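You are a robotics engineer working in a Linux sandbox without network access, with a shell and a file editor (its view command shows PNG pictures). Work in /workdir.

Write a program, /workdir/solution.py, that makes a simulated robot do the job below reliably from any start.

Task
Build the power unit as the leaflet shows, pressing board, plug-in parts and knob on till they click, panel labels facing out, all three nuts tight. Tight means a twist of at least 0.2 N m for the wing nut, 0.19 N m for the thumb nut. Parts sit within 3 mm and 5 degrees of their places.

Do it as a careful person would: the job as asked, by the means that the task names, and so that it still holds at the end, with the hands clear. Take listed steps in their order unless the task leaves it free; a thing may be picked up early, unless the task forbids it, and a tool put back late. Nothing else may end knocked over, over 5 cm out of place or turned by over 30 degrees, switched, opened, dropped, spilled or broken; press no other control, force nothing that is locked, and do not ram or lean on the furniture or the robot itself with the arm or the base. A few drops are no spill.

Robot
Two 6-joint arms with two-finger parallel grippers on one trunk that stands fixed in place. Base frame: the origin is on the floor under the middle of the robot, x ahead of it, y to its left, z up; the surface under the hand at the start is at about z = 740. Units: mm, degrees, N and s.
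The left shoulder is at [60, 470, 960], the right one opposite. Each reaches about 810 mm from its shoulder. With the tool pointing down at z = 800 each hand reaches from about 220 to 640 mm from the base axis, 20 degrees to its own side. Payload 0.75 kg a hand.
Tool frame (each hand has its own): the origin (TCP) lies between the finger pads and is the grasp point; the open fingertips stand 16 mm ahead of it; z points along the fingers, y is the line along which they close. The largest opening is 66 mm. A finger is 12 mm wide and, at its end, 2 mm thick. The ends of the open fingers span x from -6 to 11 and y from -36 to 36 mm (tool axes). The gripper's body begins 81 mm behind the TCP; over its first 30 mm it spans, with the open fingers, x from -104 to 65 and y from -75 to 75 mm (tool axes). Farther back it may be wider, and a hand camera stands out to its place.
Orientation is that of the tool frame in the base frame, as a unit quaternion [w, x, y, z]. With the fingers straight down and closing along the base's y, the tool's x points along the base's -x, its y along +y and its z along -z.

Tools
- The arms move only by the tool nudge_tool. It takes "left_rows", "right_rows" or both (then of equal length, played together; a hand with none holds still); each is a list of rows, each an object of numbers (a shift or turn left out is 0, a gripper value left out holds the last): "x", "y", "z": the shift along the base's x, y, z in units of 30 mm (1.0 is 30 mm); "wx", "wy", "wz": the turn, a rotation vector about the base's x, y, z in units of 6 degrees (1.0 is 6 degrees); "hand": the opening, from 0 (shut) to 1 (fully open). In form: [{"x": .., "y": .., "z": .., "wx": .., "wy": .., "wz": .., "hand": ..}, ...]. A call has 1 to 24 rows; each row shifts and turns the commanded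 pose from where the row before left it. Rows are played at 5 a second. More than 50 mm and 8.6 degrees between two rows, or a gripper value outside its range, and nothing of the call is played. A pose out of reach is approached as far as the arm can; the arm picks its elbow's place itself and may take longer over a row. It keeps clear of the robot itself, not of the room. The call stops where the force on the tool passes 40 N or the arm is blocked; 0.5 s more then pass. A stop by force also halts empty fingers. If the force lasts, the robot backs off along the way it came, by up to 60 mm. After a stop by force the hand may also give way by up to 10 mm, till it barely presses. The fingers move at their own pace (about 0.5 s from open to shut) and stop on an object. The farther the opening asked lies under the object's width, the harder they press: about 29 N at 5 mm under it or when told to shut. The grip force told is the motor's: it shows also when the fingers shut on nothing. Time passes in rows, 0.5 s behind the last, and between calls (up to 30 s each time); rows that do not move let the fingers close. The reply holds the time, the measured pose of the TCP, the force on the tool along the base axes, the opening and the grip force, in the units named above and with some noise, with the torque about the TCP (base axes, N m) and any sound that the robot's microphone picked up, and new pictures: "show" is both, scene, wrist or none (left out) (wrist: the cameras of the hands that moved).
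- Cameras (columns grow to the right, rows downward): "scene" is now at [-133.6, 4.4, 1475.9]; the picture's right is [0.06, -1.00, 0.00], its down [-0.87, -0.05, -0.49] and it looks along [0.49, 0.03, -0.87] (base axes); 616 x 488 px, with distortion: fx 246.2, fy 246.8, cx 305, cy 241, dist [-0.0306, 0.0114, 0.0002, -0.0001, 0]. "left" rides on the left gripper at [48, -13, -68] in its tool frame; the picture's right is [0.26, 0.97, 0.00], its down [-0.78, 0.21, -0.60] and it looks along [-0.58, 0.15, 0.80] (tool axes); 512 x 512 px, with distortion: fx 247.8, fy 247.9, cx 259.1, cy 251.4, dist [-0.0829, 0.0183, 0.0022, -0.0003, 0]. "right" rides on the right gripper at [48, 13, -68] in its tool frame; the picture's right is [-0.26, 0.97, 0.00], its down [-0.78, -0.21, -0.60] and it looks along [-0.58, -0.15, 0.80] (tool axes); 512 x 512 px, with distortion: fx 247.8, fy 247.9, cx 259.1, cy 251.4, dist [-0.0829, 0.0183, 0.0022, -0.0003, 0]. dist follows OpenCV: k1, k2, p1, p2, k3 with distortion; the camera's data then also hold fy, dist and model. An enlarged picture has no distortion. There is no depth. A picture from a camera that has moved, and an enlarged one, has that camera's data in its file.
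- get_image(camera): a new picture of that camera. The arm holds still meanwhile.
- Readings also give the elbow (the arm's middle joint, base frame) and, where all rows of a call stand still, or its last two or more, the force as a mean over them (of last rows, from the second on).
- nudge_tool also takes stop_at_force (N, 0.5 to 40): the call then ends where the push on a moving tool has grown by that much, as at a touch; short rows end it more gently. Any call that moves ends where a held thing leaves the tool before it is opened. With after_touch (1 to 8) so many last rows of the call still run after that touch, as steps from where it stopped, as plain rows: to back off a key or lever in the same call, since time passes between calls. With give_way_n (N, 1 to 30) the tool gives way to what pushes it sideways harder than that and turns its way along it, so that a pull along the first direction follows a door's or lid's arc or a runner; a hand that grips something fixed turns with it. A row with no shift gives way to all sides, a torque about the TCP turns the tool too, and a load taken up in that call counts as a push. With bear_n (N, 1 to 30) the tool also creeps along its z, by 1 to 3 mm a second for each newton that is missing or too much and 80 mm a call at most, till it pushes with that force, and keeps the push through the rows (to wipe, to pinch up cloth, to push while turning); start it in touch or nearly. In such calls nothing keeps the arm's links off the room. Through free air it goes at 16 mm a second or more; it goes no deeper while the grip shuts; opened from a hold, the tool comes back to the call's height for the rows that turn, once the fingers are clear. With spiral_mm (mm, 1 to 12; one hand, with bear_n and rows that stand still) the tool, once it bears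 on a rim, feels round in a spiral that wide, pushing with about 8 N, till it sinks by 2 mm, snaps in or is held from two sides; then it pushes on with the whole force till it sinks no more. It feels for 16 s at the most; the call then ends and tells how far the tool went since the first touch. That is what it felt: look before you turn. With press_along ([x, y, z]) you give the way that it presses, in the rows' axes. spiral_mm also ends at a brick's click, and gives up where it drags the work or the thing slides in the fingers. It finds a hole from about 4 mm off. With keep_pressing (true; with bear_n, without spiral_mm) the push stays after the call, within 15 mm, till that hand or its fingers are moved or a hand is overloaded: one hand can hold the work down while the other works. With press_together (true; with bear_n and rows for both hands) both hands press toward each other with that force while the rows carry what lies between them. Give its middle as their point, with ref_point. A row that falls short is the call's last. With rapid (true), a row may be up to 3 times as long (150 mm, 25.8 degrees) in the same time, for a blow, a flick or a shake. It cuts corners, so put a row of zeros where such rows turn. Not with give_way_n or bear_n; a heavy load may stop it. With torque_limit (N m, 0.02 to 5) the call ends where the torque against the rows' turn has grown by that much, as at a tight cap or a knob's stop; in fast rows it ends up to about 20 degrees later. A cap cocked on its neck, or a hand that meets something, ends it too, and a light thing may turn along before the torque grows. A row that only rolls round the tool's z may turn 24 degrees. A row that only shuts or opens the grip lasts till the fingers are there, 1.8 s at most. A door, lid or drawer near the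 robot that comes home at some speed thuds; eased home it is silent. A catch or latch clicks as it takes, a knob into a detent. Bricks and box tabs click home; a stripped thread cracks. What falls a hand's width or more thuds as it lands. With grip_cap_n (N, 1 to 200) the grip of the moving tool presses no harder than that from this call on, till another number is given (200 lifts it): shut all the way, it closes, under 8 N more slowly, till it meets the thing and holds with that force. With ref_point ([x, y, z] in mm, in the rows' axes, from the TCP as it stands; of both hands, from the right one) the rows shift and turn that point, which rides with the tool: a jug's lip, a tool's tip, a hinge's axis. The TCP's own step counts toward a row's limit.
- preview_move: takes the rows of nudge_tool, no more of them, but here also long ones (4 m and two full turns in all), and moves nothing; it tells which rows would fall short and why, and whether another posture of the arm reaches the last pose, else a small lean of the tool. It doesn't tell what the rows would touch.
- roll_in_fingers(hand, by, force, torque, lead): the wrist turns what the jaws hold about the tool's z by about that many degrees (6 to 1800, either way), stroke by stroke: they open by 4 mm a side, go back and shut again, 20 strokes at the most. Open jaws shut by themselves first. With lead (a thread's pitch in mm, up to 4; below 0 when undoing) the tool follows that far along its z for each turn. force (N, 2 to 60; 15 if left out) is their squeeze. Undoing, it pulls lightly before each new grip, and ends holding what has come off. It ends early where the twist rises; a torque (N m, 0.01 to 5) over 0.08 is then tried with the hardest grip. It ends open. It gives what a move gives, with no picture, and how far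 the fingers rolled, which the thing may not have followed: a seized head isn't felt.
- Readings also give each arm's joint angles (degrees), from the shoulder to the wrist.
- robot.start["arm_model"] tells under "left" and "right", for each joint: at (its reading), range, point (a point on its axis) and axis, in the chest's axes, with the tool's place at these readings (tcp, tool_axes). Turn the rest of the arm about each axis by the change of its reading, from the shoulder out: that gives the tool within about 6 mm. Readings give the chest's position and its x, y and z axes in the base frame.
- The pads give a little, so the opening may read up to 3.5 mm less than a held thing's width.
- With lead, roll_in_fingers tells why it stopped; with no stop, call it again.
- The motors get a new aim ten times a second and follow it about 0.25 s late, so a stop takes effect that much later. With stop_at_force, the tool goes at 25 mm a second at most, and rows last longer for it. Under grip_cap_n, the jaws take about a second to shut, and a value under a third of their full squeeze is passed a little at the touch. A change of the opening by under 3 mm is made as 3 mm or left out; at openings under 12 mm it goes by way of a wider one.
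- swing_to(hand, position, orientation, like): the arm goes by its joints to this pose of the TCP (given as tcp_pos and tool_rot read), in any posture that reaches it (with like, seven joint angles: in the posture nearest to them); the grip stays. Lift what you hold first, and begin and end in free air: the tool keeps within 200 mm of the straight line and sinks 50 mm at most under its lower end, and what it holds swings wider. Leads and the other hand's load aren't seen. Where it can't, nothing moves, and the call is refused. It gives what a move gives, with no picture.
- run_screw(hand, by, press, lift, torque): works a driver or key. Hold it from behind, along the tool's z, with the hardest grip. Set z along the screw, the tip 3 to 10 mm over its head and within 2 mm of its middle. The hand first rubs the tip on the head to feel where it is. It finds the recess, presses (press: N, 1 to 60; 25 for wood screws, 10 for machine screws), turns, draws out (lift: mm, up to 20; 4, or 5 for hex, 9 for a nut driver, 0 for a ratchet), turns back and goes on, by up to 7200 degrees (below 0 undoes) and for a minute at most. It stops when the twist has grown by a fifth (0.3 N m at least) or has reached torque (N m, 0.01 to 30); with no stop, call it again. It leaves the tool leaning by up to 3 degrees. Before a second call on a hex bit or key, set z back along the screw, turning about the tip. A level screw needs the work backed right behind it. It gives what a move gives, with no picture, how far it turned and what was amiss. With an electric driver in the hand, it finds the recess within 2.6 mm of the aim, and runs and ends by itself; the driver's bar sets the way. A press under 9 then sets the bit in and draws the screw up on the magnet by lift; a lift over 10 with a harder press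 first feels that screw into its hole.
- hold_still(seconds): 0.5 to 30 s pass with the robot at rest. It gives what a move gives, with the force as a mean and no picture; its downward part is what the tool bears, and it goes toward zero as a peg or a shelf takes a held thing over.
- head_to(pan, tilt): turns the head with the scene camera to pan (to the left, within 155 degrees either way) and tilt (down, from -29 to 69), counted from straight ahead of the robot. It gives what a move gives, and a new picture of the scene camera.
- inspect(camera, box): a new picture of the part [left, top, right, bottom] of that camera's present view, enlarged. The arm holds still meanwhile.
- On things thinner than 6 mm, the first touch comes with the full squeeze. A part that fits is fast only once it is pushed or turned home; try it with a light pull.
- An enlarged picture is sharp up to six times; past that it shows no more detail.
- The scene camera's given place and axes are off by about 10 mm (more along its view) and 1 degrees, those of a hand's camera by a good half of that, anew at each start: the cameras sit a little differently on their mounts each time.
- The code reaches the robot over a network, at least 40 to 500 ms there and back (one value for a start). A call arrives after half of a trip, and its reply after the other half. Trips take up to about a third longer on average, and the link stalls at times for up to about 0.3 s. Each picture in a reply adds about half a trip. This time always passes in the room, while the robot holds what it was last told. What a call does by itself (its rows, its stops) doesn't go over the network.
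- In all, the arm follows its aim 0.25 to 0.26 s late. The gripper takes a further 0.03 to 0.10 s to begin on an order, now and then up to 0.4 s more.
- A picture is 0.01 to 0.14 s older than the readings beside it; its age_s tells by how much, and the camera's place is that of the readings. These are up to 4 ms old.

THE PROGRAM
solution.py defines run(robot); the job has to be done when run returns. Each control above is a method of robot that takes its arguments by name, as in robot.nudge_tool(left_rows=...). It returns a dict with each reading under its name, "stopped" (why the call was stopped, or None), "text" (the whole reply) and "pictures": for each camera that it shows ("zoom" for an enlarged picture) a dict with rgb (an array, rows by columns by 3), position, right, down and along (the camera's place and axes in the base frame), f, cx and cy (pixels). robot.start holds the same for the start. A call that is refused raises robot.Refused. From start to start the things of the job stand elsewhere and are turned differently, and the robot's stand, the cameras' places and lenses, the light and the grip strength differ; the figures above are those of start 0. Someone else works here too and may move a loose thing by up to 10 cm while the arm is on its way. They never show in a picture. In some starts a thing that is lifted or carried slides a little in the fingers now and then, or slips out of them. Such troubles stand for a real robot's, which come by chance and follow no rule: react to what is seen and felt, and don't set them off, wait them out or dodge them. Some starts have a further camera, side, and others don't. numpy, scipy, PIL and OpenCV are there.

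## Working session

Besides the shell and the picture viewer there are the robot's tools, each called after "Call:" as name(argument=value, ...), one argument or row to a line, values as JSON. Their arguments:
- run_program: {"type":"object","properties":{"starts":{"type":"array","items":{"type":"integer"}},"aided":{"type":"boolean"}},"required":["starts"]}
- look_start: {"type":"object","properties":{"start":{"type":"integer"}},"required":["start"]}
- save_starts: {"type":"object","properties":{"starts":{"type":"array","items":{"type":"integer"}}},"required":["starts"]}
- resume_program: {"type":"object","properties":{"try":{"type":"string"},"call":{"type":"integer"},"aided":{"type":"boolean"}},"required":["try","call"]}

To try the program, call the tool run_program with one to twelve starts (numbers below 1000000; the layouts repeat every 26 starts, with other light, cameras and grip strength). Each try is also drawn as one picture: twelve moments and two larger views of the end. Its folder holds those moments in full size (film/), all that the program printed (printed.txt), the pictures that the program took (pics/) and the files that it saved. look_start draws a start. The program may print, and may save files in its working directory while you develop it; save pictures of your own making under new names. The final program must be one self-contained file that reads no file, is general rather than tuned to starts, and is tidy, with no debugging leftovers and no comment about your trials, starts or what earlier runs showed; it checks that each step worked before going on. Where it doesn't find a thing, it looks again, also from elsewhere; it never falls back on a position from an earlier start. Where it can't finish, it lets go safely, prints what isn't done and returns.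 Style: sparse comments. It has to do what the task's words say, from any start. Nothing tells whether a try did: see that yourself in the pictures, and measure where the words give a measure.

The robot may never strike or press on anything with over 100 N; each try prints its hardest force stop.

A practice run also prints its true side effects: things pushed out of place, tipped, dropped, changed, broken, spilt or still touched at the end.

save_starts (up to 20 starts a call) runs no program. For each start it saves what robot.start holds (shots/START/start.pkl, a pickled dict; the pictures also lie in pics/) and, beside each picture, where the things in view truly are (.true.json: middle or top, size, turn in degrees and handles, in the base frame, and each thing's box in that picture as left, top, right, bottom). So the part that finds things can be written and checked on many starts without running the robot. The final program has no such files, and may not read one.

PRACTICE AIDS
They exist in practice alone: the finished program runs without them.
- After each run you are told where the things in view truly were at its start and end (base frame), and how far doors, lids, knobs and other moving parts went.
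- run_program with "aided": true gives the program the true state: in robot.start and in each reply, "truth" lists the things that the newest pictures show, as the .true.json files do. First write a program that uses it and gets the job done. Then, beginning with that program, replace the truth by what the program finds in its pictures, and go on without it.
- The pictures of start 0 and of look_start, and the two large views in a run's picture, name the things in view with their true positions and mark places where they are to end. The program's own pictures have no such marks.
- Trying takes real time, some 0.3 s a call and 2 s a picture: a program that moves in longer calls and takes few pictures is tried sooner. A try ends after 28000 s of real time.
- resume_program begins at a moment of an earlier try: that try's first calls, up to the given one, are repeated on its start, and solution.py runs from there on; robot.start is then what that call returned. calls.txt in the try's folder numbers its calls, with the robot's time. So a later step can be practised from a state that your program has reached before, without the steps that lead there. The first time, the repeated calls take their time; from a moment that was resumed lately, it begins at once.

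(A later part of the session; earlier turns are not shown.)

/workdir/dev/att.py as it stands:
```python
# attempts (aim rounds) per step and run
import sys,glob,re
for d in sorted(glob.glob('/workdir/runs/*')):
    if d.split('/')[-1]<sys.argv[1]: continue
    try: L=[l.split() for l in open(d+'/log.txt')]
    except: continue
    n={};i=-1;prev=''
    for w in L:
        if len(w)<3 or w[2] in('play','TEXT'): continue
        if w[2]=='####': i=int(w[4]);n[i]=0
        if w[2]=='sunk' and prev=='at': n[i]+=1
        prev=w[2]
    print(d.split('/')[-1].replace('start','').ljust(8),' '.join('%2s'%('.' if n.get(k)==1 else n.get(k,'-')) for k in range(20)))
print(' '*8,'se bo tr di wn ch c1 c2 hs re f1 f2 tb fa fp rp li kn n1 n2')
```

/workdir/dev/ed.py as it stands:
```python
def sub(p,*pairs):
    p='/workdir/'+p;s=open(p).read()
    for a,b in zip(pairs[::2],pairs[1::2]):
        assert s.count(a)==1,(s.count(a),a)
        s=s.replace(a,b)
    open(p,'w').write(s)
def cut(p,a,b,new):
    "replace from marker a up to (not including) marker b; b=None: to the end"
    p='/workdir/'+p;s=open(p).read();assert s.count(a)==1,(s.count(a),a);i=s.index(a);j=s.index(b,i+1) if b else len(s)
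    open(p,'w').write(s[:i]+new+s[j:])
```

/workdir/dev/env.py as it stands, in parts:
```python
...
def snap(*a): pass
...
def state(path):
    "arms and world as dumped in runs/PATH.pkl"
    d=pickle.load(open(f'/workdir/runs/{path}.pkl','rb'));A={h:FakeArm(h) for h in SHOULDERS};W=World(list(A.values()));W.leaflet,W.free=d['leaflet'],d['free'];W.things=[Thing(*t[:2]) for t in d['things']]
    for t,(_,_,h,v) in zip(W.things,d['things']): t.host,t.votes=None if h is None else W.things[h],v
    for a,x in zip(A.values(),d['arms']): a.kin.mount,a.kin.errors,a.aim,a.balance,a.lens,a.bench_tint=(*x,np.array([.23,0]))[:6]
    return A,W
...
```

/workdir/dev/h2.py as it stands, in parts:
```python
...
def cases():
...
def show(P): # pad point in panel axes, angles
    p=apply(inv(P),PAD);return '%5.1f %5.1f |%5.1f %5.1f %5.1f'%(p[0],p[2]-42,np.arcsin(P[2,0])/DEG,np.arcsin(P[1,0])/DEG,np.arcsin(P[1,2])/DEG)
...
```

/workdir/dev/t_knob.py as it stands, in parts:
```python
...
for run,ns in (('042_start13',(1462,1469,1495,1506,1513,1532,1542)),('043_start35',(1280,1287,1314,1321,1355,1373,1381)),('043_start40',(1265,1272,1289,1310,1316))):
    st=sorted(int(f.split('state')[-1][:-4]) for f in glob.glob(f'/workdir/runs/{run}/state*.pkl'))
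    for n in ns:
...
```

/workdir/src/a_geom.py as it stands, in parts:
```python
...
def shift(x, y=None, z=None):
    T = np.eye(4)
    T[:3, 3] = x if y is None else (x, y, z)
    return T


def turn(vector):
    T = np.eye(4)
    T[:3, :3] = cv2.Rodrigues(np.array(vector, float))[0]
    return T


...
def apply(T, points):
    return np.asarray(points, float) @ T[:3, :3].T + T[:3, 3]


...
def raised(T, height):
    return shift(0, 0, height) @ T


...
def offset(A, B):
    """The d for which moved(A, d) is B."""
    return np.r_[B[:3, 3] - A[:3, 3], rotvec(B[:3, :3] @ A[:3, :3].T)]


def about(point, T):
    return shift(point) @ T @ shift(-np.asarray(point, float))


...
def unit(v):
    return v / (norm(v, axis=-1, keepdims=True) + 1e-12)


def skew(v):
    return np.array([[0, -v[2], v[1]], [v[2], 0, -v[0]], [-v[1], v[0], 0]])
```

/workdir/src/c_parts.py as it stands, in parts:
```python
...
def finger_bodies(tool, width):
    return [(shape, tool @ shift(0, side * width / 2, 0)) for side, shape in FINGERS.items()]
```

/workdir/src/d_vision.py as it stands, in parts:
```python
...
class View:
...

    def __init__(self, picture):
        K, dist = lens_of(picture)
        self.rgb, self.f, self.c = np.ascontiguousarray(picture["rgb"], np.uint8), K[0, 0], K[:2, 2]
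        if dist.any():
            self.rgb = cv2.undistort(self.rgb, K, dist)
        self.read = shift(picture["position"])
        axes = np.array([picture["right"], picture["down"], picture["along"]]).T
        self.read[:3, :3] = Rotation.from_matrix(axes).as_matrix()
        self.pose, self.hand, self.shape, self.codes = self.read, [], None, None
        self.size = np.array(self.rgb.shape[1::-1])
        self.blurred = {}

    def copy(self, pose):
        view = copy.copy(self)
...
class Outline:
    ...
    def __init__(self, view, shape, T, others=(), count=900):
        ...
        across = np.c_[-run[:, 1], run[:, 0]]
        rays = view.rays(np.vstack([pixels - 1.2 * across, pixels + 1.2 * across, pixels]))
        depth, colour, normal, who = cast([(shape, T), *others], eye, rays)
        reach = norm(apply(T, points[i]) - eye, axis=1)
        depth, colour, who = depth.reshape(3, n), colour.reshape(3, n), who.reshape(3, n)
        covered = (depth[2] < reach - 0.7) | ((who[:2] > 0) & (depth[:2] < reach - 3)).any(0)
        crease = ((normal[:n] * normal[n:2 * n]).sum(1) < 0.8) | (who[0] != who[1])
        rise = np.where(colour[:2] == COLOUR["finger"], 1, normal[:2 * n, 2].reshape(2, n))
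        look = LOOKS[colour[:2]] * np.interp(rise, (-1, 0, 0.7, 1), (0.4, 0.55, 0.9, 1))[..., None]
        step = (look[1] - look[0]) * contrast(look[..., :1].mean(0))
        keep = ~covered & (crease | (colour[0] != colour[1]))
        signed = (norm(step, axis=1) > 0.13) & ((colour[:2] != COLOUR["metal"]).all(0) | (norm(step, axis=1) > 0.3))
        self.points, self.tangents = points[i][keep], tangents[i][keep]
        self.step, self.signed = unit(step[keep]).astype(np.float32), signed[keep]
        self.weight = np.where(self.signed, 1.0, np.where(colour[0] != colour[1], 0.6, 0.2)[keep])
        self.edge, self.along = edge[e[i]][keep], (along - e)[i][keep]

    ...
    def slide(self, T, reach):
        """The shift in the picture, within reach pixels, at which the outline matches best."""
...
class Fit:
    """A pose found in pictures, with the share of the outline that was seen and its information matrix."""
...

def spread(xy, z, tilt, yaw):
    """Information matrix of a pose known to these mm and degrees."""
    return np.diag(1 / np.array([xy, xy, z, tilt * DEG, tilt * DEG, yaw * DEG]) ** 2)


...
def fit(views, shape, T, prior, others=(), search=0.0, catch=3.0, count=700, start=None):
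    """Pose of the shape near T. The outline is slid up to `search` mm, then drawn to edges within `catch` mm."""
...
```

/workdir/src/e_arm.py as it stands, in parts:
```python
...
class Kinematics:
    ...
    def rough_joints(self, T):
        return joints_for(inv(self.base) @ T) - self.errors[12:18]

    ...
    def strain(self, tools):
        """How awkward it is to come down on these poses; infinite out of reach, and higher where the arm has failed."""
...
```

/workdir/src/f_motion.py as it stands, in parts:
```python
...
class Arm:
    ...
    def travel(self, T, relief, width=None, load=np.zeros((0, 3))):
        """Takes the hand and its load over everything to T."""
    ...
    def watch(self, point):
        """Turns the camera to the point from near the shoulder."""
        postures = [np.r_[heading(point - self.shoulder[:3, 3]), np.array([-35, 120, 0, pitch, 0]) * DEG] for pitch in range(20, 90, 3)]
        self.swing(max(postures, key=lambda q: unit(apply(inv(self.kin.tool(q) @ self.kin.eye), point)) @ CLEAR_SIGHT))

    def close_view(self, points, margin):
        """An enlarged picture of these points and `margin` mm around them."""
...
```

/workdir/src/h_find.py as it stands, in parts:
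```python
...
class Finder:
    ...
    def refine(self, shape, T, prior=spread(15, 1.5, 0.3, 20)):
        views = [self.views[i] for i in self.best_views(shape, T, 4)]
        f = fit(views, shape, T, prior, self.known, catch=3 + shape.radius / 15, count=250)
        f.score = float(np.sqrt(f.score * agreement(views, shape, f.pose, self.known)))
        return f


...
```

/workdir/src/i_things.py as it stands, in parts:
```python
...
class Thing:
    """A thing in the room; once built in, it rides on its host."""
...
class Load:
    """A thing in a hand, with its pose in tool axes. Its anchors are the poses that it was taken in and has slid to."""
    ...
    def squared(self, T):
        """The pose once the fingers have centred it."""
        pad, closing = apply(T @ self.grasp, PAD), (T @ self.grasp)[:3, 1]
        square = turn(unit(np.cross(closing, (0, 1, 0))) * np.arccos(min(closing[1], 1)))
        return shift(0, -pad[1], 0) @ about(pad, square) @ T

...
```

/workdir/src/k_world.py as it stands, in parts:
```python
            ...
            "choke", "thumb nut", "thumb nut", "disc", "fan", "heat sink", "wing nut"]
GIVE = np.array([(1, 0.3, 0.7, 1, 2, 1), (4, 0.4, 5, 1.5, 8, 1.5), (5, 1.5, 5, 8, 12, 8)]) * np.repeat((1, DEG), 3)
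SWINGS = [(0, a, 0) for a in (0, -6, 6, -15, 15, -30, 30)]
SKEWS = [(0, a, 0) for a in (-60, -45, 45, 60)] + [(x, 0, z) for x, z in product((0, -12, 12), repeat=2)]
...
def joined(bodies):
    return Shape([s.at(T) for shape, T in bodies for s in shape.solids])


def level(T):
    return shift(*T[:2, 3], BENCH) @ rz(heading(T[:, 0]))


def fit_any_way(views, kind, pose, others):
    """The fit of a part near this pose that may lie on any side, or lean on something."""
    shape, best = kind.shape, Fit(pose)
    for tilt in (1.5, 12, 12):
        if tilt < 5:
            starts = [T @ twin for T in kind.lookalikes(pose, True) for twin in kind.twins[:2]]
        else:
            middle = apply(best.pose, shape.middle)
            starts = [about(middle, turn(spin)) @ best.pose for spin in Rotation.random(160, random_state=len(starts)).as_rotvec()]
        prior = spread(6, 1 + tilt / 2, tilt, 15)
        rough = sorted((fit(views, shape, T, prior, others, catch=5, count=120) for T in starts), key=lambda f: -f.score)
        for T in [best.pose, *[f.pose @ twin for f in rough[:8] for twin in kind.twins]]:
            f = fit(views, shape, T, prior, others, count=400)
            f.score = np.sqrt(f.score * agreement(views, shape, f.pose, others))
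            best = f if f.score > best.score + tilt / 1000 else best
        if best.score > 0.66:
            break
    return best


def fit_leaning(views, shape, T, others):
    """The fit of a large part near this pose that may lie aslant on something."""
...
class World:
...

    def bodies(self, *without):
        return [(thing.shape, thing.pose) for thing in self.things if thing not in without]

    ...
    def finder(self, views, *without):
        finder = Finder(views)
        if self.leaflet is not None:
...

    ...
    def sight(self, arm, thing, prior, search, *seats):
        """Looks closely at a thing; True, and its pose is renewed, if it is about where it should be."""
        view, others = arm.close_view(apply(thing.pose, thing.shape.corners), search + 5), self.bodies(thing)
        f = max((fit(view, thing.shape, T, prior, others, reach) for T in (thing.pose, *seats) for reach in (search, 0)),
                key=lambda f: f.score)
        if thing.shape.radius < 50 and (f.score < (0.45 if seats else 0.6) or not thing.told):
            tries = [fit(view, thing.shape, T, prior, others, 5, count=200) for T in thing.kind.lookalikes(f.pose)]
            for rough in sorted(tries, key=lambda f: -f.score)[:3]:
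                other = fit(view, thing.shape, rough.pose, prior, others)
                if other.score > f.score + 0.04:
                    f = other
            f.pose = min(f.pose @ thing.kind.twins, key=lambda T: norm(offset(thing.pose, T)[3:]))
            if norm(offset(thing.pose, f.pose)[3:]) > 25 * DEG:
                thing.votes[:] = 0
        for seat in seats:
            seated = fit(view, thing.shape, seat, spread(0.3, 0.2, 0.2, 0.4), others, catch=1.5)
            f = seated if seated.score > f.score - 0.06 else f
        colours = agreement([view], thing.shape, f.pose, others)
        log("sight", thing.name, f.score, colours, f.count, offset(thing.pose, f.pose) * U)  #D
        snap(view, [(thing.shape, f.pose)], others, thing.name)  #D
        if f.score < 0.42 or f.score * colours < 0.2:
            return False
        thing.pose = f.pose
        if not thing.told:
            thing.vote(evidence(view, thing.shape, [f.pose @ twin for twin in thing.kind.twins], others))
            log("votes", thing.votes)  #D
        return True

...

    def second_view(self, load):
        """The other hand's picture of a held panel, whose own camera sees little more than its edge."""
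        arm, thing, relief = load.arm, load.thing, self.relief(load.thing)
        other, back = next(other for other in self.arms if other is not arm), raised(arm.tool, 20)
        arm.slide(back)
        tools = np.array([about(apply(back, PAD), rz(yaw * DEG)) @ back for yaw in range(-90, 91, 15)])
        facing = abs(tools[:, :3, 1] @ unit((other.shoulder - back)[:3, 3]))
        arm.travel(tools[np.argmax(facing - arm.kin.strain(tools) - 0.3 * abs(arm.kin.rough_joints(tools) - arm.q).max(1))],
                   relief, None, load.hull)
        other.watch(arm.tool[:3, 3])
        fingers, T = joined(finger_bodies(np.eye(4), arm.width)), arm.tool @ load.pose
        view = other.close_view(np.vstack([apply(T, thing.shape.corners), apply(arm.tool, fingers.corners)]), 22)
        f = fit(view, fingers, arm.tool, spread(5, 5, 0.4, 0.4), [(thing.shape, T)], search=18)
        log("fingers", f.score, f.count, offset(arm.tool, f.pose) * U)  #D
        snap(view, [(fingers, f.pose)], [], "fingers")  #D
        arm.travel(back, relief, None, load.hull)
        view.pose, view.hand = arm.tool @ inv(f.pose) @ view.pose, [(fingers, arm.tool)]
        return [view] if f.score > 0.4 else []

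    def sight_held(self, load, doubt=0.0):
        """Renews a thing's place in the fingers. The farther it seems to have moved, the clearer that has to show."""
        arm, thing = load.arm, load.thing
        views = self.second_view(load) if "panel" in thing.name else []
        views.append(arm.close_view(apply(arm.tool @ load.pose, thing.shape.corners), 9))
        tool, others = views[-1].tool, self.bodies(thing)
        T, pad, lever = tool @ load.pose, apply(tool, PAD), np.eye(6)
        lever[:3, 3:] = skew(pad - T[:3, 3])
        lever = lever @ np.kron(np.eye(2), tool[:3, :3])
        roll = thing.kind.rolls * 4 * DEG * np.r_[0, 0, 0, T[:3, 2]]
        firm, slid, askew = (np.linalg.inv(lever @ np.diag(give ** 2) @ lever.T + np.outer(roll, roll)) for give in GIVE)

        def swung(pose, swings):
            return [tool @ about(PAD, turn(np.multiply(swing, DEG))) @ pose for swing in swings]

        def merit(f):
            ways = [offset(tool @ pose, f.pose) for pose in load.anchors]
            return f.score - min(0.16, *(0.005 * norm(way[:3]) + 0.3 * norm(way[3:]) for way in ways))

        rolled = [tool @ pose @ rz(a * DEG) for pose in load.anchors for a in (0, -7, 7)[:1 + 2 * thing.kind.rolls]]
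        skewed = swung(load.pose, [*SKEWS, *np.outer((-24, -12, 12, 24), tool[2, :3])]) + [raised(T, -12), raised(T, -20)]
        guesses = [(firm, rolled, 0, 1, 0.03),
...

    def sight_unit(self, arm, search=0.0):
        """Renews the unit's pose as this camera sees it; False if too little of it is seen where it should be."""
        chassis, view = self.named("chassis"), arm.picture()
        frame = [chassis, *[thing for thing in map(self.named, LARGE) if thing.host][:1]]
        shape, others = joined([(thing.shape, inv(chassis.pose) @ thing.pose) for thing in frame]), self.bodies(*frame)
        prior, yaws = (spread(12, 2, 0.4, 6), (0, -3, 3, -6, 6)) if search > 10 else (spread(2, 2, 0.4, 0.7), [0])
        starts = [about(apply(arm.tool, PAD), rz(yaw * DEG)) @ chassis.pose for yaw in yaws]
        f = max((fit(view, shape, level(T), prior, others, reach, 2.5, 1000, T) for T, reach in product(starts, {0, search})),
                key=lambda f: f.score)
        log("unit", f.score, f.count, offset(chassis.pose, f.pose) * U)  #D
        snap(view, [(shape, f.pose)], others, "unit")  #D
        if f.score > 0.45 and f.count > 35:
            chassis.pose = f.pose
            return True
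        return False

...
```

View /workdir/pics/c1.png

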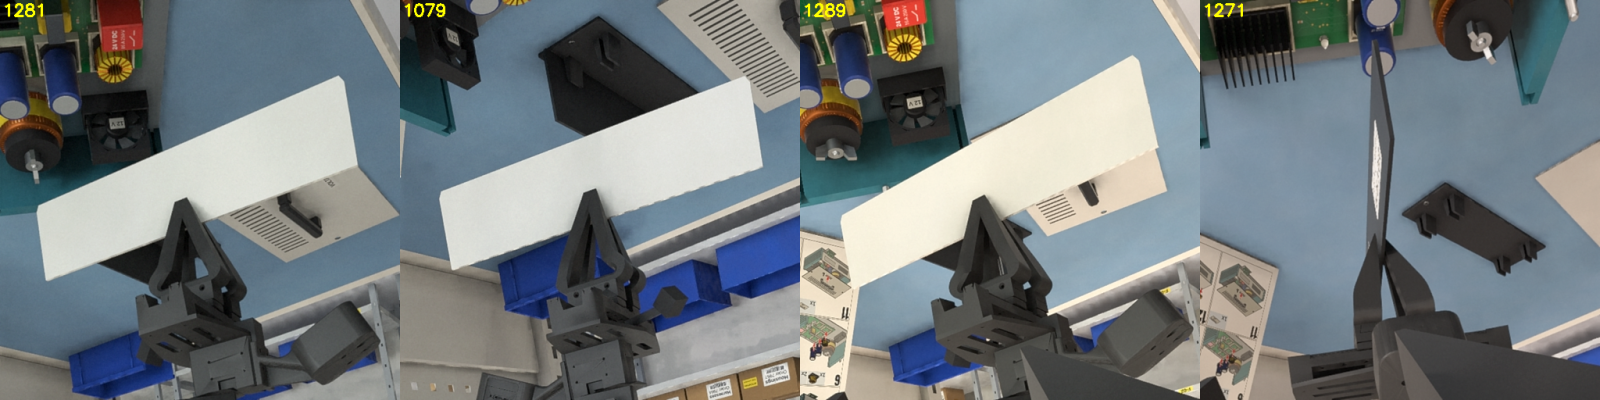

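```bash
cd /workdir && python3 - <<'EOF'
exec(open('dev/ed.py').read())
sub('src/d_vision.py','''        self.blurred = {}

    def copy''','''        self.blurred, self.shades = {}, (0.4, 0.55, 0.9, 1)

    def copy''','(-1, 0, 0.7, 1), (0.4, 0.55, 0.9, 1))[..., None]','(-1, 0, 0.7, 1), view.shades)[..., None]')
cut('src/k_world.py','    def second_view(self, load):','    def sight_unit(self',
'''    def second_view(self, load):
        """The other hand's picture of a held panel, which is turned to face it meanwhile."""
        arm, relief = load.arm, self.relief(load.thing)
        other, back = self.other_arm(arm), raised(arm.tool, 20)
        arm.slide(back)
        tools = np.array([about(apply(back, PAD), rz(yaw * DEG)) @ back for yaw in range(-90, 91, 15)])
        facing = abs(tools[:, :3, 1] @ unit((other.shoulder - back)[:3, 3]))
        effort = np.minimum(arm.kin.strain(tools), 3) + 0.3 * abs(arm.kin.rough_joints(tools) - arm.q).max(1)
        arm.travel(tools[np.argmax(facing - effort)], relief, None, load.hull)
        other.watch(arm.tool[:3, 3])
        view = other.close_view(apply(arm.tool, np.vstack([apply(load.pose, load.thing.shape.corners), (0, 0, -75)])), 25)
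        shown = inv(arm.tool) @ view.pose
        arm.travel(back, relief, None, load.hull)
        view.pose, view.hand, view.shades = arm.tool @ shown, [], np.ones(4)
        return view

    def sight_panel(self, load):
        """Renews a panel's place in the fingers. Its own hand's camera sees little more than its edge."""
        arm, shape, view = load.arm, load.thing.shape, self.second_view(load)
        tool, fingers = arm.tool, joined(finger_bodies(np.eye(4), arm.width))
        loose = grip_prior(tool, load.pose, (6, 6, 6, 1, 8, 1))
        panel = best_of(fit(view, shape, T, loose, (), 28, 4, 300) for T in swung(tool, load.pose, SWINGS))
        panel = best_of(fit(view, shape, panel.pose @ shift(x, 0, 0), loose) for x in (0, -8.5, 8.5))
        gripped, flat = apply(inv(load.pose), PAD) * (1, 0, 1), grip_prior(tool, np.eye(4), (3, 0.3, 3, 0.4, 0.4, 0.4))
        pads = apply(panel.pose, gripped + list(product(range(-8, 9, 4), [0], range(-8, 13, 4))))
        hand = max((fit(view, fingers, shift(pad - apply(tool, PAD)) @ tool, flat, [(shape, panel.pose)], 0, 2.5) for pad in pads),
                   key=lambda f: f.score - 0.008 * norm(apply(inv(panel.pose) @ f.pose, PAD) - gripped))
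        snap(view, [(shape, panel.pose), (fingers, hand.pose)], [], "panel")  #D
        load.seen = min(panel.score, hand.score) > 0.35
        if load.seen:
            own, pose = arm.close_view(apply(tool @ load.pose, shape.corners), 9), inv(hand.pose) @ panel.pose
            edge = fit(own, shape, own.tool @ pose, grip_prior(own.tool, pose, (0.05, 0.3, 0.05, 0.7, 0.05, 1)),
                       self.bodies(load.thing), catch=2)
            log("panel", panel.score, hand.score, edge.score, offset(load.pose, pose) * U, offset(pose, inv(own.tool) @ edge.pose) * U)  #D
            snap(own, [(shape, edge.pose)], self.bodies(load.thing), "edge")  #D
            load.pose = inv(own.tool) @ edge.pose if edge.score > 0.4 else pose
        load.thing.pose = arm.tool @ load.pose

    def sight_held(self, load, doubt=0.0):
        """Renews a thing's place in the fingers. The farther it seems to have moved, the clearer that has to show."""
        arm, thing = load.arm, load.thing
        view, others = arm.close_view(apply(arm.tool @ load.pose, thing.shape.corners), 9), self.bodies(thing)
        tool, T = view.tool, view.tool @ load.pose
        firm, slid, askew = (grip_prior(tool, load.pose, give, 4 * thing.kind.rolls) for give in GIVE)

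        def merit(f):
            ways = [offset(tool @ pose, f.pose) for pose in load.anchors]
            return f.score - min(0.16, *(0.005 * norm(way[:3]) + 0.3 * norm(way[3:]) for way in ways))

        rolled = [tool @ pose @ rz(a * DEG) for pose in load.anchors for a in (0, -7, 7)[:1 + 2 * thing.kind.rolls]]
        skewed = swung(tool, load.pose, [*SKEWS, *np.outer((-24, -12, 12, 24), tool[2, :3])]) + [raised(T, -12), raised(T, -20)]
        guesses = [(firm, rolled, 0, 1, 0.03),
                   (slid, swung(tool, load.squared(load.pose), SWINGS), 11, max(0.9 * load.score, 0.5), 0.06),
                   (askew, skewed, 11, 0.45 - doubt, 0.12)]
        f = fit(view, thing.shape, T, 100 * firm, others, catch=0.5) if load.seen else Fit(T)
        for prior, poses, search, poor, gain in guesses:
            if f.score < poor:
                other = max((fit(view, thing.shape, pose, prior, others, search, catch)
                             for pose, catch in product(poses, (3,) if search else (3, 1))), key=merit)
                if merit(other) > max(merit(f) + gain + doubt, 0.3):
                    f = other
                    if search:
                        load.anchors[1:] = [inv(tool) @ f.pose]
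                        log("anchor", offset(load.pose, load.anchors[1]) * U)  #D
        log("held", f.score, f.count, offset(load.pose, inv(tool) @ f.pose) * U, arm.width)  #D
        snap(view, [(thing.shape, f.pose)], others, "held")  #D
        load.seen = f.score > 0.3
        if load.seen:
            load.pose, load.score = inv(tool) @ f.pose, f.score
        thing.pose = arm.tool @ load.pose
        return load.seen

''')
sub('src/k_world.py',
'GIVE = np.array([(1, 0.3, 0.7, 1, 2, 1), (4, 0.4, 5, 1.5, 8, 1.5), (5, 1.5, 5, 8, 12, 8)]) * np.repeat((1, DEG), 3)',
'GIVE = [(1, 0.3, 0.7, 1, 2, 1), (4, 0.4, 5, 1.5, 8, 1.5), (5, 1.5, 5, 8, 12, 8)]',
'''def fit_any_way(''','''def best_of(fits):
    return max(fits, key=lambda f: f.score)


def swung(tool, pose, swings):
    """Where a held thing would be, had it turned about the pads by each of these rotation vectors."""
    return [tool @ about(PAD, turn(np.multiply(swing, DEG))) @ pose for swing in swings]


def grip_prior(tool, pose, give, roll=0.0):
    """Information matrix of a held thing that gives by these mm and degrees at the pads, and rolls about its z."""
    T, lever = tool @ pose, np.eye(6)
    lever[:3, 3:] = skew(apply(tool, PAD) - T[:3, 3])
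    motions = np.c_[lever @ np.kron(np.eye(2), tool[:3, :3]) * give * np.repeat((1, DEG), 3), np.r_[0, 0, 0, roll * DEG * T[:3, 2]]]
    return np.linalg.inv(motions @ motions.T)


def fit_any_way(''',
'''    def bodies(self, *without):''','''    def other_arm(self, arm):
        return self.arms[1 - self.arms.index(arm)]

    def bodies(self, *without):''',
'''        if f.score < 0.42 or f.score * colours < 0.2:''','''        if f.score < 0.42 or f.score * colours < (0.04 if f.score > 0.52 and f.count > 250 else 0.2):''')
EOF
grep -n "key=lambda f: f.score" src/*.py | cut -c1-170; cat > dev/h3.py <<'EOF'
__name__='x';exec(open('/workdir/dev/h2.py').read())
for run,w,h,first,v2,v,name,prev,old,others in cases():
    A,W=state('044_start53/state1429' if 0 else sorted(glob.glob(f'/workdir/runs/{run}/state*'))[0][14:-4]);arm=v.arm;arm.tool,arm.width=v.tool,v.width;arm.close_view=lambda *a:v;W.bodies=lambda *a:others
    v2.hand=[];v2.shades=np.ones(4);W.second_view=lambda l:v2;th=Thing(name,v.tool@prev);load=Load(arm,th,inv(prev),2);out=[]
    log=lambda *a:out.append('%.2f %.2f %.2f'%a[1:4]+str(a[5][[1,3,5]].round(1)))
    W.sight_panel(load)
    print(run[1:].replace('start',''),w[0],name[0],'*'[:first].ljust(1),'old',show(old),' new',show(load.pose),*out,'DIFF'*int(norm(apply(inv(old),PAD)-apply(inv(load.pose),PAD))>1.5 or not out or min(map(float,out[0][:9].split()))<.55 or abs(old[1,:3]-load.pose[1,:3]).max()>DEG))
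EOF
python3 dev/h3.py > /tmp/h3.txt; awk '/DIFF/ || NR%10==0 || NF==1' /tmp/h3.txt | tr -s ' '
```

```text
src/g_calibrate.py:27:        found = max(tries, key=lambda f: f.score)
src/g_calibrate.py:30:        best = max(best, found, key=lambda f: f.score)
src/h_find.py:235:                fits[0] = max(fits[0], self.refine(shape, T), key=lambda f: f.score)
src/k_world.py:38:    return max(fits, key=lambda f: f.score)
src/k_world.py:213:                key=lambda f: f.score)
src/k_world.py:274:                   key=lambda f: f.score - 0.008 * norm(apply(inv(panel.pose) @ f.pose, PAD) - gripped))
src/k_world.py:328:                key=lambda f: f.score)
src/k_world.py:363:            best = max((fit_leaning(views, shape, T, finder.known) for T in starts), key=lambda f: f.score)
src/k_world.py:392:                best = max(best, f, key=lambda f: f.score)Traceback (most recent call last):
  File "/workdir/dev/h3.py", line 6, in <module>
    W.sight_panel(load)
    ~~~~~~~~~~~~~^^^^^^
  File "/workdir/src/k_world.py", line 279, in sight_panel
    edge = fit(own, shape, own.tool @ pose, grip_prior(own.tool, pose, (0.05, 0.3, 0.05, 0.7, 0.05, 1)),
               self.bodies(load.thing), catch=2)
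  File "/workdir/src/d_vision.py", line 186, in fit
    lines = outlines()
  File "/workdir/src/d_vision.py", line 183, in outlines
    found = [Outline(v, v.shape or shape, T, [*others, *v.hand], count) for v in views]
             ~~~~~~~^^^^^^^^^^^^^^^^^^^^^^^^^^^^^^^^^^^^^^^^^^^^^^^^^^^
  File "/workdir/src/d_vision.py", line 90, in __init__
    look = LOOKS[colour[:2]] * np.interp(rise, (-1, 0, 0.7, 1), view.shades)[..., None]
                                                                ^^^^^^^^^^^
AttributeError: 'View' object has no attribute 'shades'. Did you mean: 'shape'?
```

```bash
cd /workdir && sed -n 18,21p src/d_vision.py && python3 - <<'EOF'
exec(open('dev/ed.py').read())
sub('src/d_vision.py','self.blurred, self.shades = {}, (0.4, 0.55, 0.9, 1)','self.blurred = {}','''    def __init__(self, picture):''','''    shades = (0.4, 0.55, 0.9, 1)

    def __init__(self, picture):''','''def spread(xy''','''def best_of(fits):
    return max(fits, key=lambda f: f.score)


def spread(xy''')
sub('src/k_world.py','''def best_of(fits):
    return max(fits, key=lambda f: f.score)


''','','''f = max((fit(view, thing.shape, T, prior, others, reach) for T in (thing.pose, *seats) for reach in (search, 0)),
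                key=lambda f: f.score)''','''f = best_of(fit(view, thing.shape, T, prior, others, reach) for T in (thing.pose, *seats) for reach in (search, 0))''',
'''f = max((fit(view, shape, level(T), prior, others, reach, 2.5, 1000, T) for T, reach in product(starts, {0, search})),
                key=lambda f: f.score)''','''f = best_of(fit(view, shape, level(T), prior, others, reach, 2.5, 1000, T) for T, reach in product(starts, {0, search}))''',
'max((fit_leaning(views, shape, T, finder.known) for T in starts), key=lambda f: f.score)','best_of(fit_leaning(views, shape, T, finder.known) for T in starts)',
'max(best, f, key=lambda f: f.score)','best_of((best, f))')
sub('src/g_calibrate.py','max(tries, key=lambda f: f.score)','best_of(tries)','max(best, found, key=lambda f: f.score)','best_of((best, found))')
sub('src/h_find.py','max(fits[0], self.refine(shape, T), key=lambda f: f.score)','best_of((fits[0], self.refine(shape, T)))')
EOF
python3 dev/h3.py > /tmp/h3.txt; awk '/DIFF/ || NR%10==0 || NF==1' /tmp/h3.txt | tr -s ' '
```

```text
class View:
    """An undistorted picture with the pose of its camera."""

    def __init__(self, picture):
42_20 1204 r * old -0.2 -0.5 | 0.4 0.4 0.3 new -0.0 -0.8 | 0.6 0.4 0.2 0.78 0.70 0.66[-0.4 0.7 0.3] 
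42_5 1396 r * old -5.2 11.6 | -2.5 1.1 -0.0 new -0.8 -2.0 | 0.5 -0.1 0.5 0.74 0.61 0.63[ 0.2 -0.2 -0.4] DIFF
42_9 1182 r * old -0.3 -2.1 | -0.4 0.2 1.8 new 0.9 -1.7 | -0.1 0.2 0.1 0.82 0.87 0.58[ 0.4 -0.6 0. ] DIFF
43_38 1220 f * old -2.5 -0.6 | -0.0 -0.3 0.7 new -1.1 -0.9 | 0.2 -0.2 0.7 0.84 0.87 0.43[ 0.2 -0. 0.1] 
43_38 1247 f old -1.6 -0.2 |-14.7 -0.7 -2.7 new -1.3 -1.2 |-13.4 -0.3 0.7 0.76 0.78 0.46[0.3 0.1 0.7] DIFF
43_38 1321 r old -0.9 -2.5 | -7.1 -1.0 -2.8 new -1.0 -1.6 | -7.1 -0.9 0.3 0.71 0.81 0.44[ 0.4 -0.2 0.5] DIFF
43_38 1349 r old -0.7 -2.2 | 6.9 -1.0 -2.7 new -0.8 -2.0 | 7.0 -0.9 -0.2 0.71 0.69 0.53[ 0.6 -0.5 -0.1] DIFF
43_38 1372 r old 1.0 -3.0 | 20.5 -0.3 -2.6 new 0.5 -3.2 | 20.1 -0.6 0.3 0.67 0.67 0.61[ 0. 0.1 -0. ] DIFF
43_38 1400 r old 7.0 -4.6 | 26.0 0.1 -2.9 new 1.3 -4.7 | 19.1 -0.4 0.3 0.64 0.62 0.61[-0.5 0.5 0.2] DIFF
43_38 1443 r old 6.3 7.1 | 9.2 -0.3 -2.9 new -3.3 5.7 | 9.5 -0.3 -2.8 0.36 0.65 0.49[ 0.6 0.3 -0.9] DIFF
43_38 1473 r old 0.9 6.1 | -7.2 -0.4 -3.1 new 0.3 6.1 | -7.4 -0.4 -1.0 0.72 0.69 0.63[ 0.9 -0.4 0.3] DIFF
43_39 1525 r * old 0.0 -3.4 | 9.4 -0.1 -0.1 new -0.5 -3.7 | 9.7 -0.7 -0.2 0.88 0.74 0.73[-0.2 0.3 0.1] 
43_39 1551 r old 0.9 6.5 | 10.0 -0.8 -1.1 new -0.4 -4.3 | 9.9 -0.7 -0.2 0.87 0.72 0.76[-0.3 0.4 -0.1] DIFF
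43_39 1616 r old -1.5 8.5 | -4.5 -0.1 0.6 new -1.7 10.3 | -3.3 -0.7 -0.2 0.75 0.70 0.66[ 0.5 -0.8 -0.8] DIFF
43_43 1361 r old 0.3 -3.1 | 11.9 -0.2 -0.3 new -0.0 -3.9 | 12.1 -0.8 -0.1 0.85 0.73 0.77[-0.6 0.8 0. ] 
43_48 1171 f * old -0.2 -0.4 | -1.0 0.3 0.8 new -0.0 -0.5 | -1.3 0.3 0.9 0.82 0.75 0.59[ 0.5 -0.8 -0.4] 
44_65 1271 f * old 1.5 0.2 | -0.5 0.2 0.7 new 0.9 -0.1 | -0.8 0.2 0.7 0.90 0.81 0.71[ 0.5 -0.6 -0.1] 
44_66 1134 r * old 8.7 9.2 | 1.2 0.5 -1.2 new 1.1 -1.1 | -0.8 0.0 0.3 0.87 0.85 0.80[ 0.9 -1. -0.2] DIFF
44_66 1163 r old 12.5 14.6 |-14.1 0.3 -0.9 new 0.5 -1.1 |-14.3 0.2 0.3 0.90 0.80 0.79[ 0.8 -0.9 -0.6] DIFF
44_66 1201 r old 8.3 7.3 |-30.7 0.3 0.9 new 6.6 6.9 |-30.6 -0.8 1.8 0.90 0.52 0.52[-0.6 0.8 1.4] DIFF
44_67 1203 r * old -1.0 -0.6 | 0.3 0.2 0.3 new -0.8 -0.8 | 0.0 0.2 0.4 0.82 0.90 0.70[ 0.7 -0.7 -0.8] 
44_72 1271 r * old -0.2 -1.0 | -0.2 0.1 0.3 new 3.1 -5.8 | 0.4 -0.6 0.4 0.53 0.72 0.39[-0.9 1.2 -0.8] DIFF
```

```bash
cd /workdir
sed -n 92,264p src/h_find.py; sed -n 60,110p src/e_arm.py; cat dev/droptest.py | head -40
```

```text
    return area + edges


def rests(shape, sides):
    """The poses in which the shape lies on z = 0 with one of these sides (x, y, z; X, Y, Z opposite) up."""
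    poses, faces = [], ConvexHull(shape.corners).equations
    for side in sides:
        up = np.eye(3)["xyz".index(side.lower())] * (1 if side.islower() else -1)
        face = faces[np.argmax((faces[:, :3] @ up) / (faces[:, :3] @ shape.middle + faces[:, 3]))]
        T = np.eye(4)
        if side != "z":
            T[:3, :3] = Rotation.align_vectors(UP, -face[:3])[0].as_matrix()
            T[:3, 3] = -np.r_[apply(T, shape.middle)[:2], apply(T, shape.corners)[:, 2].min()]
        poses.append(T)
    return poses


def disk(radius):
    return cv2.getStructuringElement(cv2.MORPH_ELLIPSE, (2 * radius + 1,) * 2)


def grown(mask, cells):
    return (cv2.dilate if cells > 0 else cv2.erode)(np.uint8(mask), disk(abs(cells))) > 0


class Finder:
    """Searches a set of views for things that lie on the bench."""

    CELLS = np.moveaxis(np.mgrid[140:900:4, -700:1000:4], 0, -1).astype(float)

    def __init__(self, views):
        self.views, self.known, self.sweeps = views, [], {}
        self.codes = [colour_codes(view).copy() for view in views]
        self.random = np.random.default_rng(0)
        share, seen = self.sweep(0, LIKENESS[:, COLOUR["bench"]])
        self.bare = (share > 0.45) & (seen > 0.3)

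    def bench(self):
        """The cells of the bench, and those of them that large things cover or hide."""
        _, labels, stats, _ = cv2.connectedComponentsWithStats(cv2.morphologyEx(np.uint8(self.bare), cv2.MORPH_OPEN, disk(2)))
        open_top, top = np.uint8(labels == 1 + stats[1:, 4].argmax()), np.zeros(labels.shape, np.uint8)
        cv2.fillConvexPoly(top, cv2.convexHull(cv2.findNonZero(open_top)), 1)
        return top > 0, open_top > 0

    def covered(self):
        """The cells under the things that are explained."""
        eye = np.array([500, 150, 1e5])
        points = np.c_[self.CELLS.reshape(-1, 2), np.full(self.CELLS.size // 2, BENCH)]
        return cast(self.known, eye, unit(points - eye))[3].reshape(self.bare.shape) >= 0

    def sweep(self, z, table):
        """For each cell of the plane z over the bench, the mean of the table over the views that show it."""
        if z not in self.sweeps:
            points, layers = np.dstack([self.CELLS, np.full(self.CELLS.shape[:2], BENCH + z)]).reshape(-1, 3), []
            for view in self.views:
                pixels, to = view.project(points), points - view.pose[:3, 3]
                cells = np.flatnonzero(view.inside(pixels, 1) & (-to[:, 2] > 0.45 * norm(to, axis=1)))
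                weight = np.minimum(-to[cells, 2] / norm(to[cells], axis=1) ** 2 * 400, 1.5)
                layers.append((cells, np.int32(np.rint(pixels[cells]) @ (1, view.size[0])), np.float32(weight)))
            self.sweeps[z] = layers
        total, seen = np.zeros((2, self.CELLS.size // 2), np.float32)
        for codes, (cells, pixels, weight) in zip(self.codes, self.sweeps[z]):
            codes = codes.ravel()[pixels]
            total[cells] += weight * table[codes]
            seen[cells] += weight * (codes != HIDDEN)
        return (total / (seen + 0.3)).reshape(self.CELLS.shape[:2]), seen.reshape(self.CELLS.shape[:2])

    def explain(self, shape, T, wholly=False):
        """Hides the pixels that this thing accounts for."""
        self.known.append((shape, T))
        for view, codes in zip(self.views, self.codes):
            v, u = np.mgrid[1.5:view.size[1]:4, 1.5:view.size[0]:4]
            _, colour, _, who = cast([(shape, T)], view.pose[:3, 3], view.rays(np.c_[u.ravel(), v.ravel()]))
            for c in np.unique(colour[who == 0]):
                area = cv2.dilate(np.uint8((who == 0) & (colour == c)).reshape(u.shape), np.ones((3, 3)))
                area = cv2.resize(area, tuple(view.size), interpolation=cv2.INTER_NEAREST) > 0
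                codes[area] = np.where(wholly | (LIKENESS[codes[area], c] > 0.15), HIDDEN, codes[area])

    def best_views(self, shape, T, count):
        points = apply(T, shape.middle + np.vstack([np.eye(3), -np.eye(3)]) * (shape.high - shape.low) * 0.35)
        worth = [np.mean(codes_at(view, codes, points) != HIDDEN) ** 2 * view.scale(points.mean(0))
                 for view, codes in zip(self.views, self.codes)]
        return [i for i in np.argsort(worth)[:-count - 1:-1] if worth[i] > 0.25 * max(worth)]

    def peaks(self, shape, points, colours, area, count):
        shares = np.bincount(colours, minlength=len(LOOKS)) / len(colours)
        share = self.sweep(int(np.clip(round(np.median(points[:, 2]) / 8), 0, 10)) * 8,
                           (LIKENESS * np.sqrt(shares / shares.max())).max(1))[0] * area
        size = np.sqrt(points[:, :2].std(0).prod()) / 4
        heat = cv2.GaussianBlur(share, (0, 0), size) - 0.7 * cv2.GaussianBlur(share, (0, 0), 2.5 * size)
        if shape.radius < 50:
            heat *= np.minimum(2 * cv2.GaussianBlur(np.float32(self.bare), (0, 0), 0.35 * shape.radius), 1) ** 2
        least = max(0.3 * heat.max(), 0.02)
        while count and heat.max() > least:
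            peak = self.CELLS.reshape(-1, 2)[heat.argmax()]
            heat[norm(self.CELLS - peak, axis=2) < 1.2 * shape.radius] = 0
            count -= 1
            yield peak

    def lay(self, shape, rest, surface, peak):
        """The place and turn near the peak in which the surface's colours are matched best."""
        points, normals, colours = surface
        middle = np.r_[points[:, :2].mean(0), 0]
        chosen = self.best_views(shape, shift(np.r_[peak, BENCH] - middle) @ rest, 7)
        weights = np.bincount(colours)[colours] ** -0.3
        wide = np.array([0.2 * shape.radius + 2] * 2 + [0.4])
        tries = np.c_[peak + wide[:2] * self.random.normal(size=(300, 2)) * 0.6, np.linspace(0, 2 * np.pi, 300)]
        for narrow in (0.5, 0.3, 0.15, 0.07, 0):
            R = Rotation.from_rotvec(tries[:, 2:] * UP).as_matrix().transpose(0, 2, 1)
            world = (points - middle) @ R + np.c_[tries[:, :2], np.full(len(R), BENCH)][:, None]
            good, total = 0.0, 0.2 * weights.sum()
            for i in chosen:
                codes = codes_at(self.views[i], self.codes[i], world)
                facing = weights * (((normals @ R) * (self.views[i].pose[:3, 3] - world)).sum(2) > 20)
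                good += (LIKENESS[codes, colours] * facing).sum(1)
                total += (np.where(codes == HIDDEN, 0.15, 1) * facing).sum(1)
            score = good / total + np.zeros(len(tries))
            best = tries[np.argsort(-score)[:12]]
            tries = np.repeat(best, 10, 0) + narrow * wide * self.random.normal(size=(120, 3))
            tries[::10] = best
        return score.max(), shift(*best[0, :2], BENCH) @ rz(best[0, 2]) @ shift(-middle) @ rest

    def surface(self, shape, rest):
        found = []
        for a in np.arange(5) * 72 * DEG + 0.3:
            eye = 1000 * np.array([np.cos(a), np.sin(a), 1.3])
            rays = unit(apply(rest, self.random.uniform(shape.low - 3, shape.high + 3, (45, 3))) - eye)
            depth, colour, normal, who = cast([(shape, rest)], eye, rays)
            found.append((eye + rays[who == 0] * depth[who == 0, None], normal[who == 0], colour[who == 0]))
        return [np.concatenate(x) for x in zip(*found)]

    def find(self, shape, lying, area):
        """Fits of the shape in different cells of the area, the best first."""
        laid, found, count = [], [], 8 if shape.radius < 50 else 4
        for rest in lying:
            surface = self.surface(shape, rest)
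            laid += [self.lay(shape, rest, surface, peak) for peak in self.peaks(shape, surface[0], surface[2], area, count)]
        laid.sort(key=lambda x: -x[0])
        fits = [self.refine(shape, T) for score, T in laid[:count] if score > 0.6 * laid[0][0]]
        fits.sort(key=lambda f: -f.score)
        if fits and (shape.radius > 70 or fits[0].score < 0.6):
            for yaw, along in SECOND_GUESSES[int(shape.radius > 70)]:
                T = about(apply(fits[0].pose, shape.middle), rz(yaw * DEG)) @ fits[0].pose @ shift(along, 0, 0)
                fits[0] = best_of((fits[0], self.refine(shape, T)))
        for f in fits:
            if all(norm(apply(f.pose, shape.middle) - apply(g.pose, shape.middle)) > 15 for g in found):
                found.append(f)
        return found

    def refine(self, shape, T, prior=spread(15, 1.5, 0.3, 20)):
        views = [self.views[i] for i in self.best_views(shape, T, 4)]
        f = fit(views, shape, T, prior, self.known, catch=3 + shape.radius / 15, count=250)
        f.score = float(np.sqrt(f.score * agreement(views, shape, f.pose, self.known)))
        return f


def find_leaflet(views, matches):
    """The leaflet's pose, from the leaning plane on which most of the matched features lie."""
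    T, (i, j) = np.array([view.pose for view in views]), matches[:, :2].T.astype(int)
    a, b = np.einsum("nij,nj->ni", T[i, :3, :3], matches[:, 2:5]), np.einsum("nij,nj->ni", T[j, :3, :3], matches[:, 5:])
    base, normal = T[j, :3, 3] - T[i, :3, 3], np.cross(a, b)
    points = T[i, :3, 3] + a * ((np.cross(base, b) * normal).sum(1) / (norm(normal, axis=1) ** 2 + 1e-9))[:, None]
    points = points[(abs((unit(normal) * base).sum(1)) < 1.5) & (norm(normal, axis=1) > 0.15)
                    & (abs(points - (700, 150, BENCH + 180)) < (300, 600, 160)).all(1)] - BENCH * UP
    best = []
    for yaw in np.arange(-45, 45, 0.5) * DEG:
        p = apply(rz(-yaw), points)
        p[:, 0] -= p[:, 2] / np.tan(LEAFLET_LEAN)
        near = abs(p[:, None, 0] - p[:, 0]) < 3
        if near.sum(1).max(initial=0) > len(best):
            best, facing = p[near[near.sum(1).argmax()]], yaw
    if len(best) > 30:
        return rz(facing) @ shift(best[:, 0].mean(), np.percentile(best[:, 1], (1, 99)).mean(), BENCH)
    the shoulder's seat (6), the camera's mount (6), the joints' zeros (6), sag (6) and runout (12)."""

    SPREAD = np.r_[[2.5] * 3, [0.4 * DEG] * 3, [0.5] * 3, [0.3 * DEG] * 3, np.array([1, 1, 1, 3, 3, 3]) * DEG,
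                   np.array([0.01, 0.08, 0.08, 0.2, 0.2, 0.5]) * DEG / 1000, [0.25 * DEG] * 12]

    def __init__(self, side):
        self.shoulder, self.mount, self.errors = shift(SHOULDERS[side]), MOUNTS[side], np.zeros(len(self.SPREAD))
        self.shunned = []

    @property
    def base(self):
        return moved(self.shoulder, self.errors[:6])

    @property
    def eye(self):
        return moved(self.mount, self.errors[6:12])

    def causes(self, q):
        return np.array([np.ones(6), gravity(chain(self.shoulder, q)), np.sin(q), np.cos(q)])

    def bent(self, q):
        return (self.causes(q) * self.errors[12:].reshape(4, 6)).sum(0)

    def tool(self, q):
        return chain(self.base, q + self.bent(q))[-1]

    def rough_joints(self, T):
        return joints_for(inv(self.base) @ T) - self.errors[12:18]

    def joints(self, T):
        q = self.rough_joints(T)
        return q + self.errors[12:18] - self.bent(q)

    def strain(self, tools):
        """How awkward it is to come down on these poses; infinite out of reach, and higher where the arm has failed."""
        q, above = self.rough_joints(tools), self.rough_joints(raised(tools, 60))
        elbow, pitch = np.moveaxis(np.minimum(q, above)[..., (2, 4)], -1, 0) / DEG
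        room = np.minimum(slack(q), slack(above)) / DEG
        cost = ((np.maximum(55 - elbow, 0) / 25) ** 3 + (np.maximum(35 - pitch, 0) / 30) ** 2
                + np.maximum(6 - room, 0) / 20 + np.maximum(elbow - 120, 0) / 50 + 0.01 * q[..., 5] ** 2)
        for T in self.shunned:
            cost += np.exp(-(((tools - T)[..., :3, :] / (0.4, 0.4, 0.4, 50)) ** 2).sum((-1, -2)))
        return np.where(room > 0, cost, np.inf)

    def camera(self, q):
        """The camera's pose, and its motion per error."""
        frames = chain(self.base, q + self.bent(q))
        T = frames[-1] @ self.eye
        J, seat = jacobian(frames, T[:3, 3]), np.eye(6)
        seat[:3, 3:] = -skew(T[:3, 3] - frames[0, :3, 3])
        return T, np.hstack([seat, np.kron(np.eye(2), frames[-1, :3, :3]), *[J * c for c in self.causes(q)]])
# practice: let each part fall once in mid-carry, then go on with the job
def droptest(J,steps,seed):
    H,W=J.hands,J.world;rng=np.random.default_rng(seed)
    for i in steps:
        site=STEPS[i];J.sites=STEPS[i:];dump(H,i);host=W.named(site.host)
        t=min((t for t in W.things if t.name==site.part and not t.host),key=lambda t:norm(t.middle-host.middle))
        def fall():
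            J.get_ready(t) if i<14 else 0;J.refind(t);r=W.route_aside(t) if i>14 or i==4 else J.open_route(t,site);H.pick(t,r);a=H.load.arm
            _,P,_=r.put(a,inv(H.load.pose),H.load.width);way=unit((P-a.tool)[:3,3]*(1,1,0))
            for k in range(50):
                T=shift(way*rng.uniform(0,45)+UP*rng.uniform(8,25))@about(apply(a.tool,PAD),turn(unit(rng.normal(size=3)*(1,1,0))*rng.uniform(15,55)*DEG*(1 if t.shape.radius<50 else .2)))@a.tool
                if a.kin.strain(T)<2 and r.relief.lift(apply(T,np.vstack([hand_at(60),H.load.hull])))<-5: a.slide(T,20);break
            a.grip(66);a.grip(0);log('== DROPPED',t.name,apply(a.tool@H.load.pose,t.shape.middle));J.recover()
        try:
            if i not in(0,): J.persist(fall)
            if i<14 and i!=4: J.build(site)
            else:
                def right():
                    J.refind(t);log('== rest',t.pose[2,:3]*10)
                    if t.pose[2,2]<.9:
                        G=shift(*t.middle[:2],BENCH)@ANY_TURN;r=Route(W.arms,t.kind,W.relief(t),G);r.add_stops(W.free,t.kind.rests,[t.middle]);H.set_down(H.carry(t,r),r.relief);W.sight(W.face(t.middle,150,UP,W.arms),t,t.kind.prior,8)
                J.persist(right)
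        except Trouble as e:
            log('== GAVE UP',e)
            if H.load: H.load.arm.grip(66);H.load=None
            t.lost=False
```

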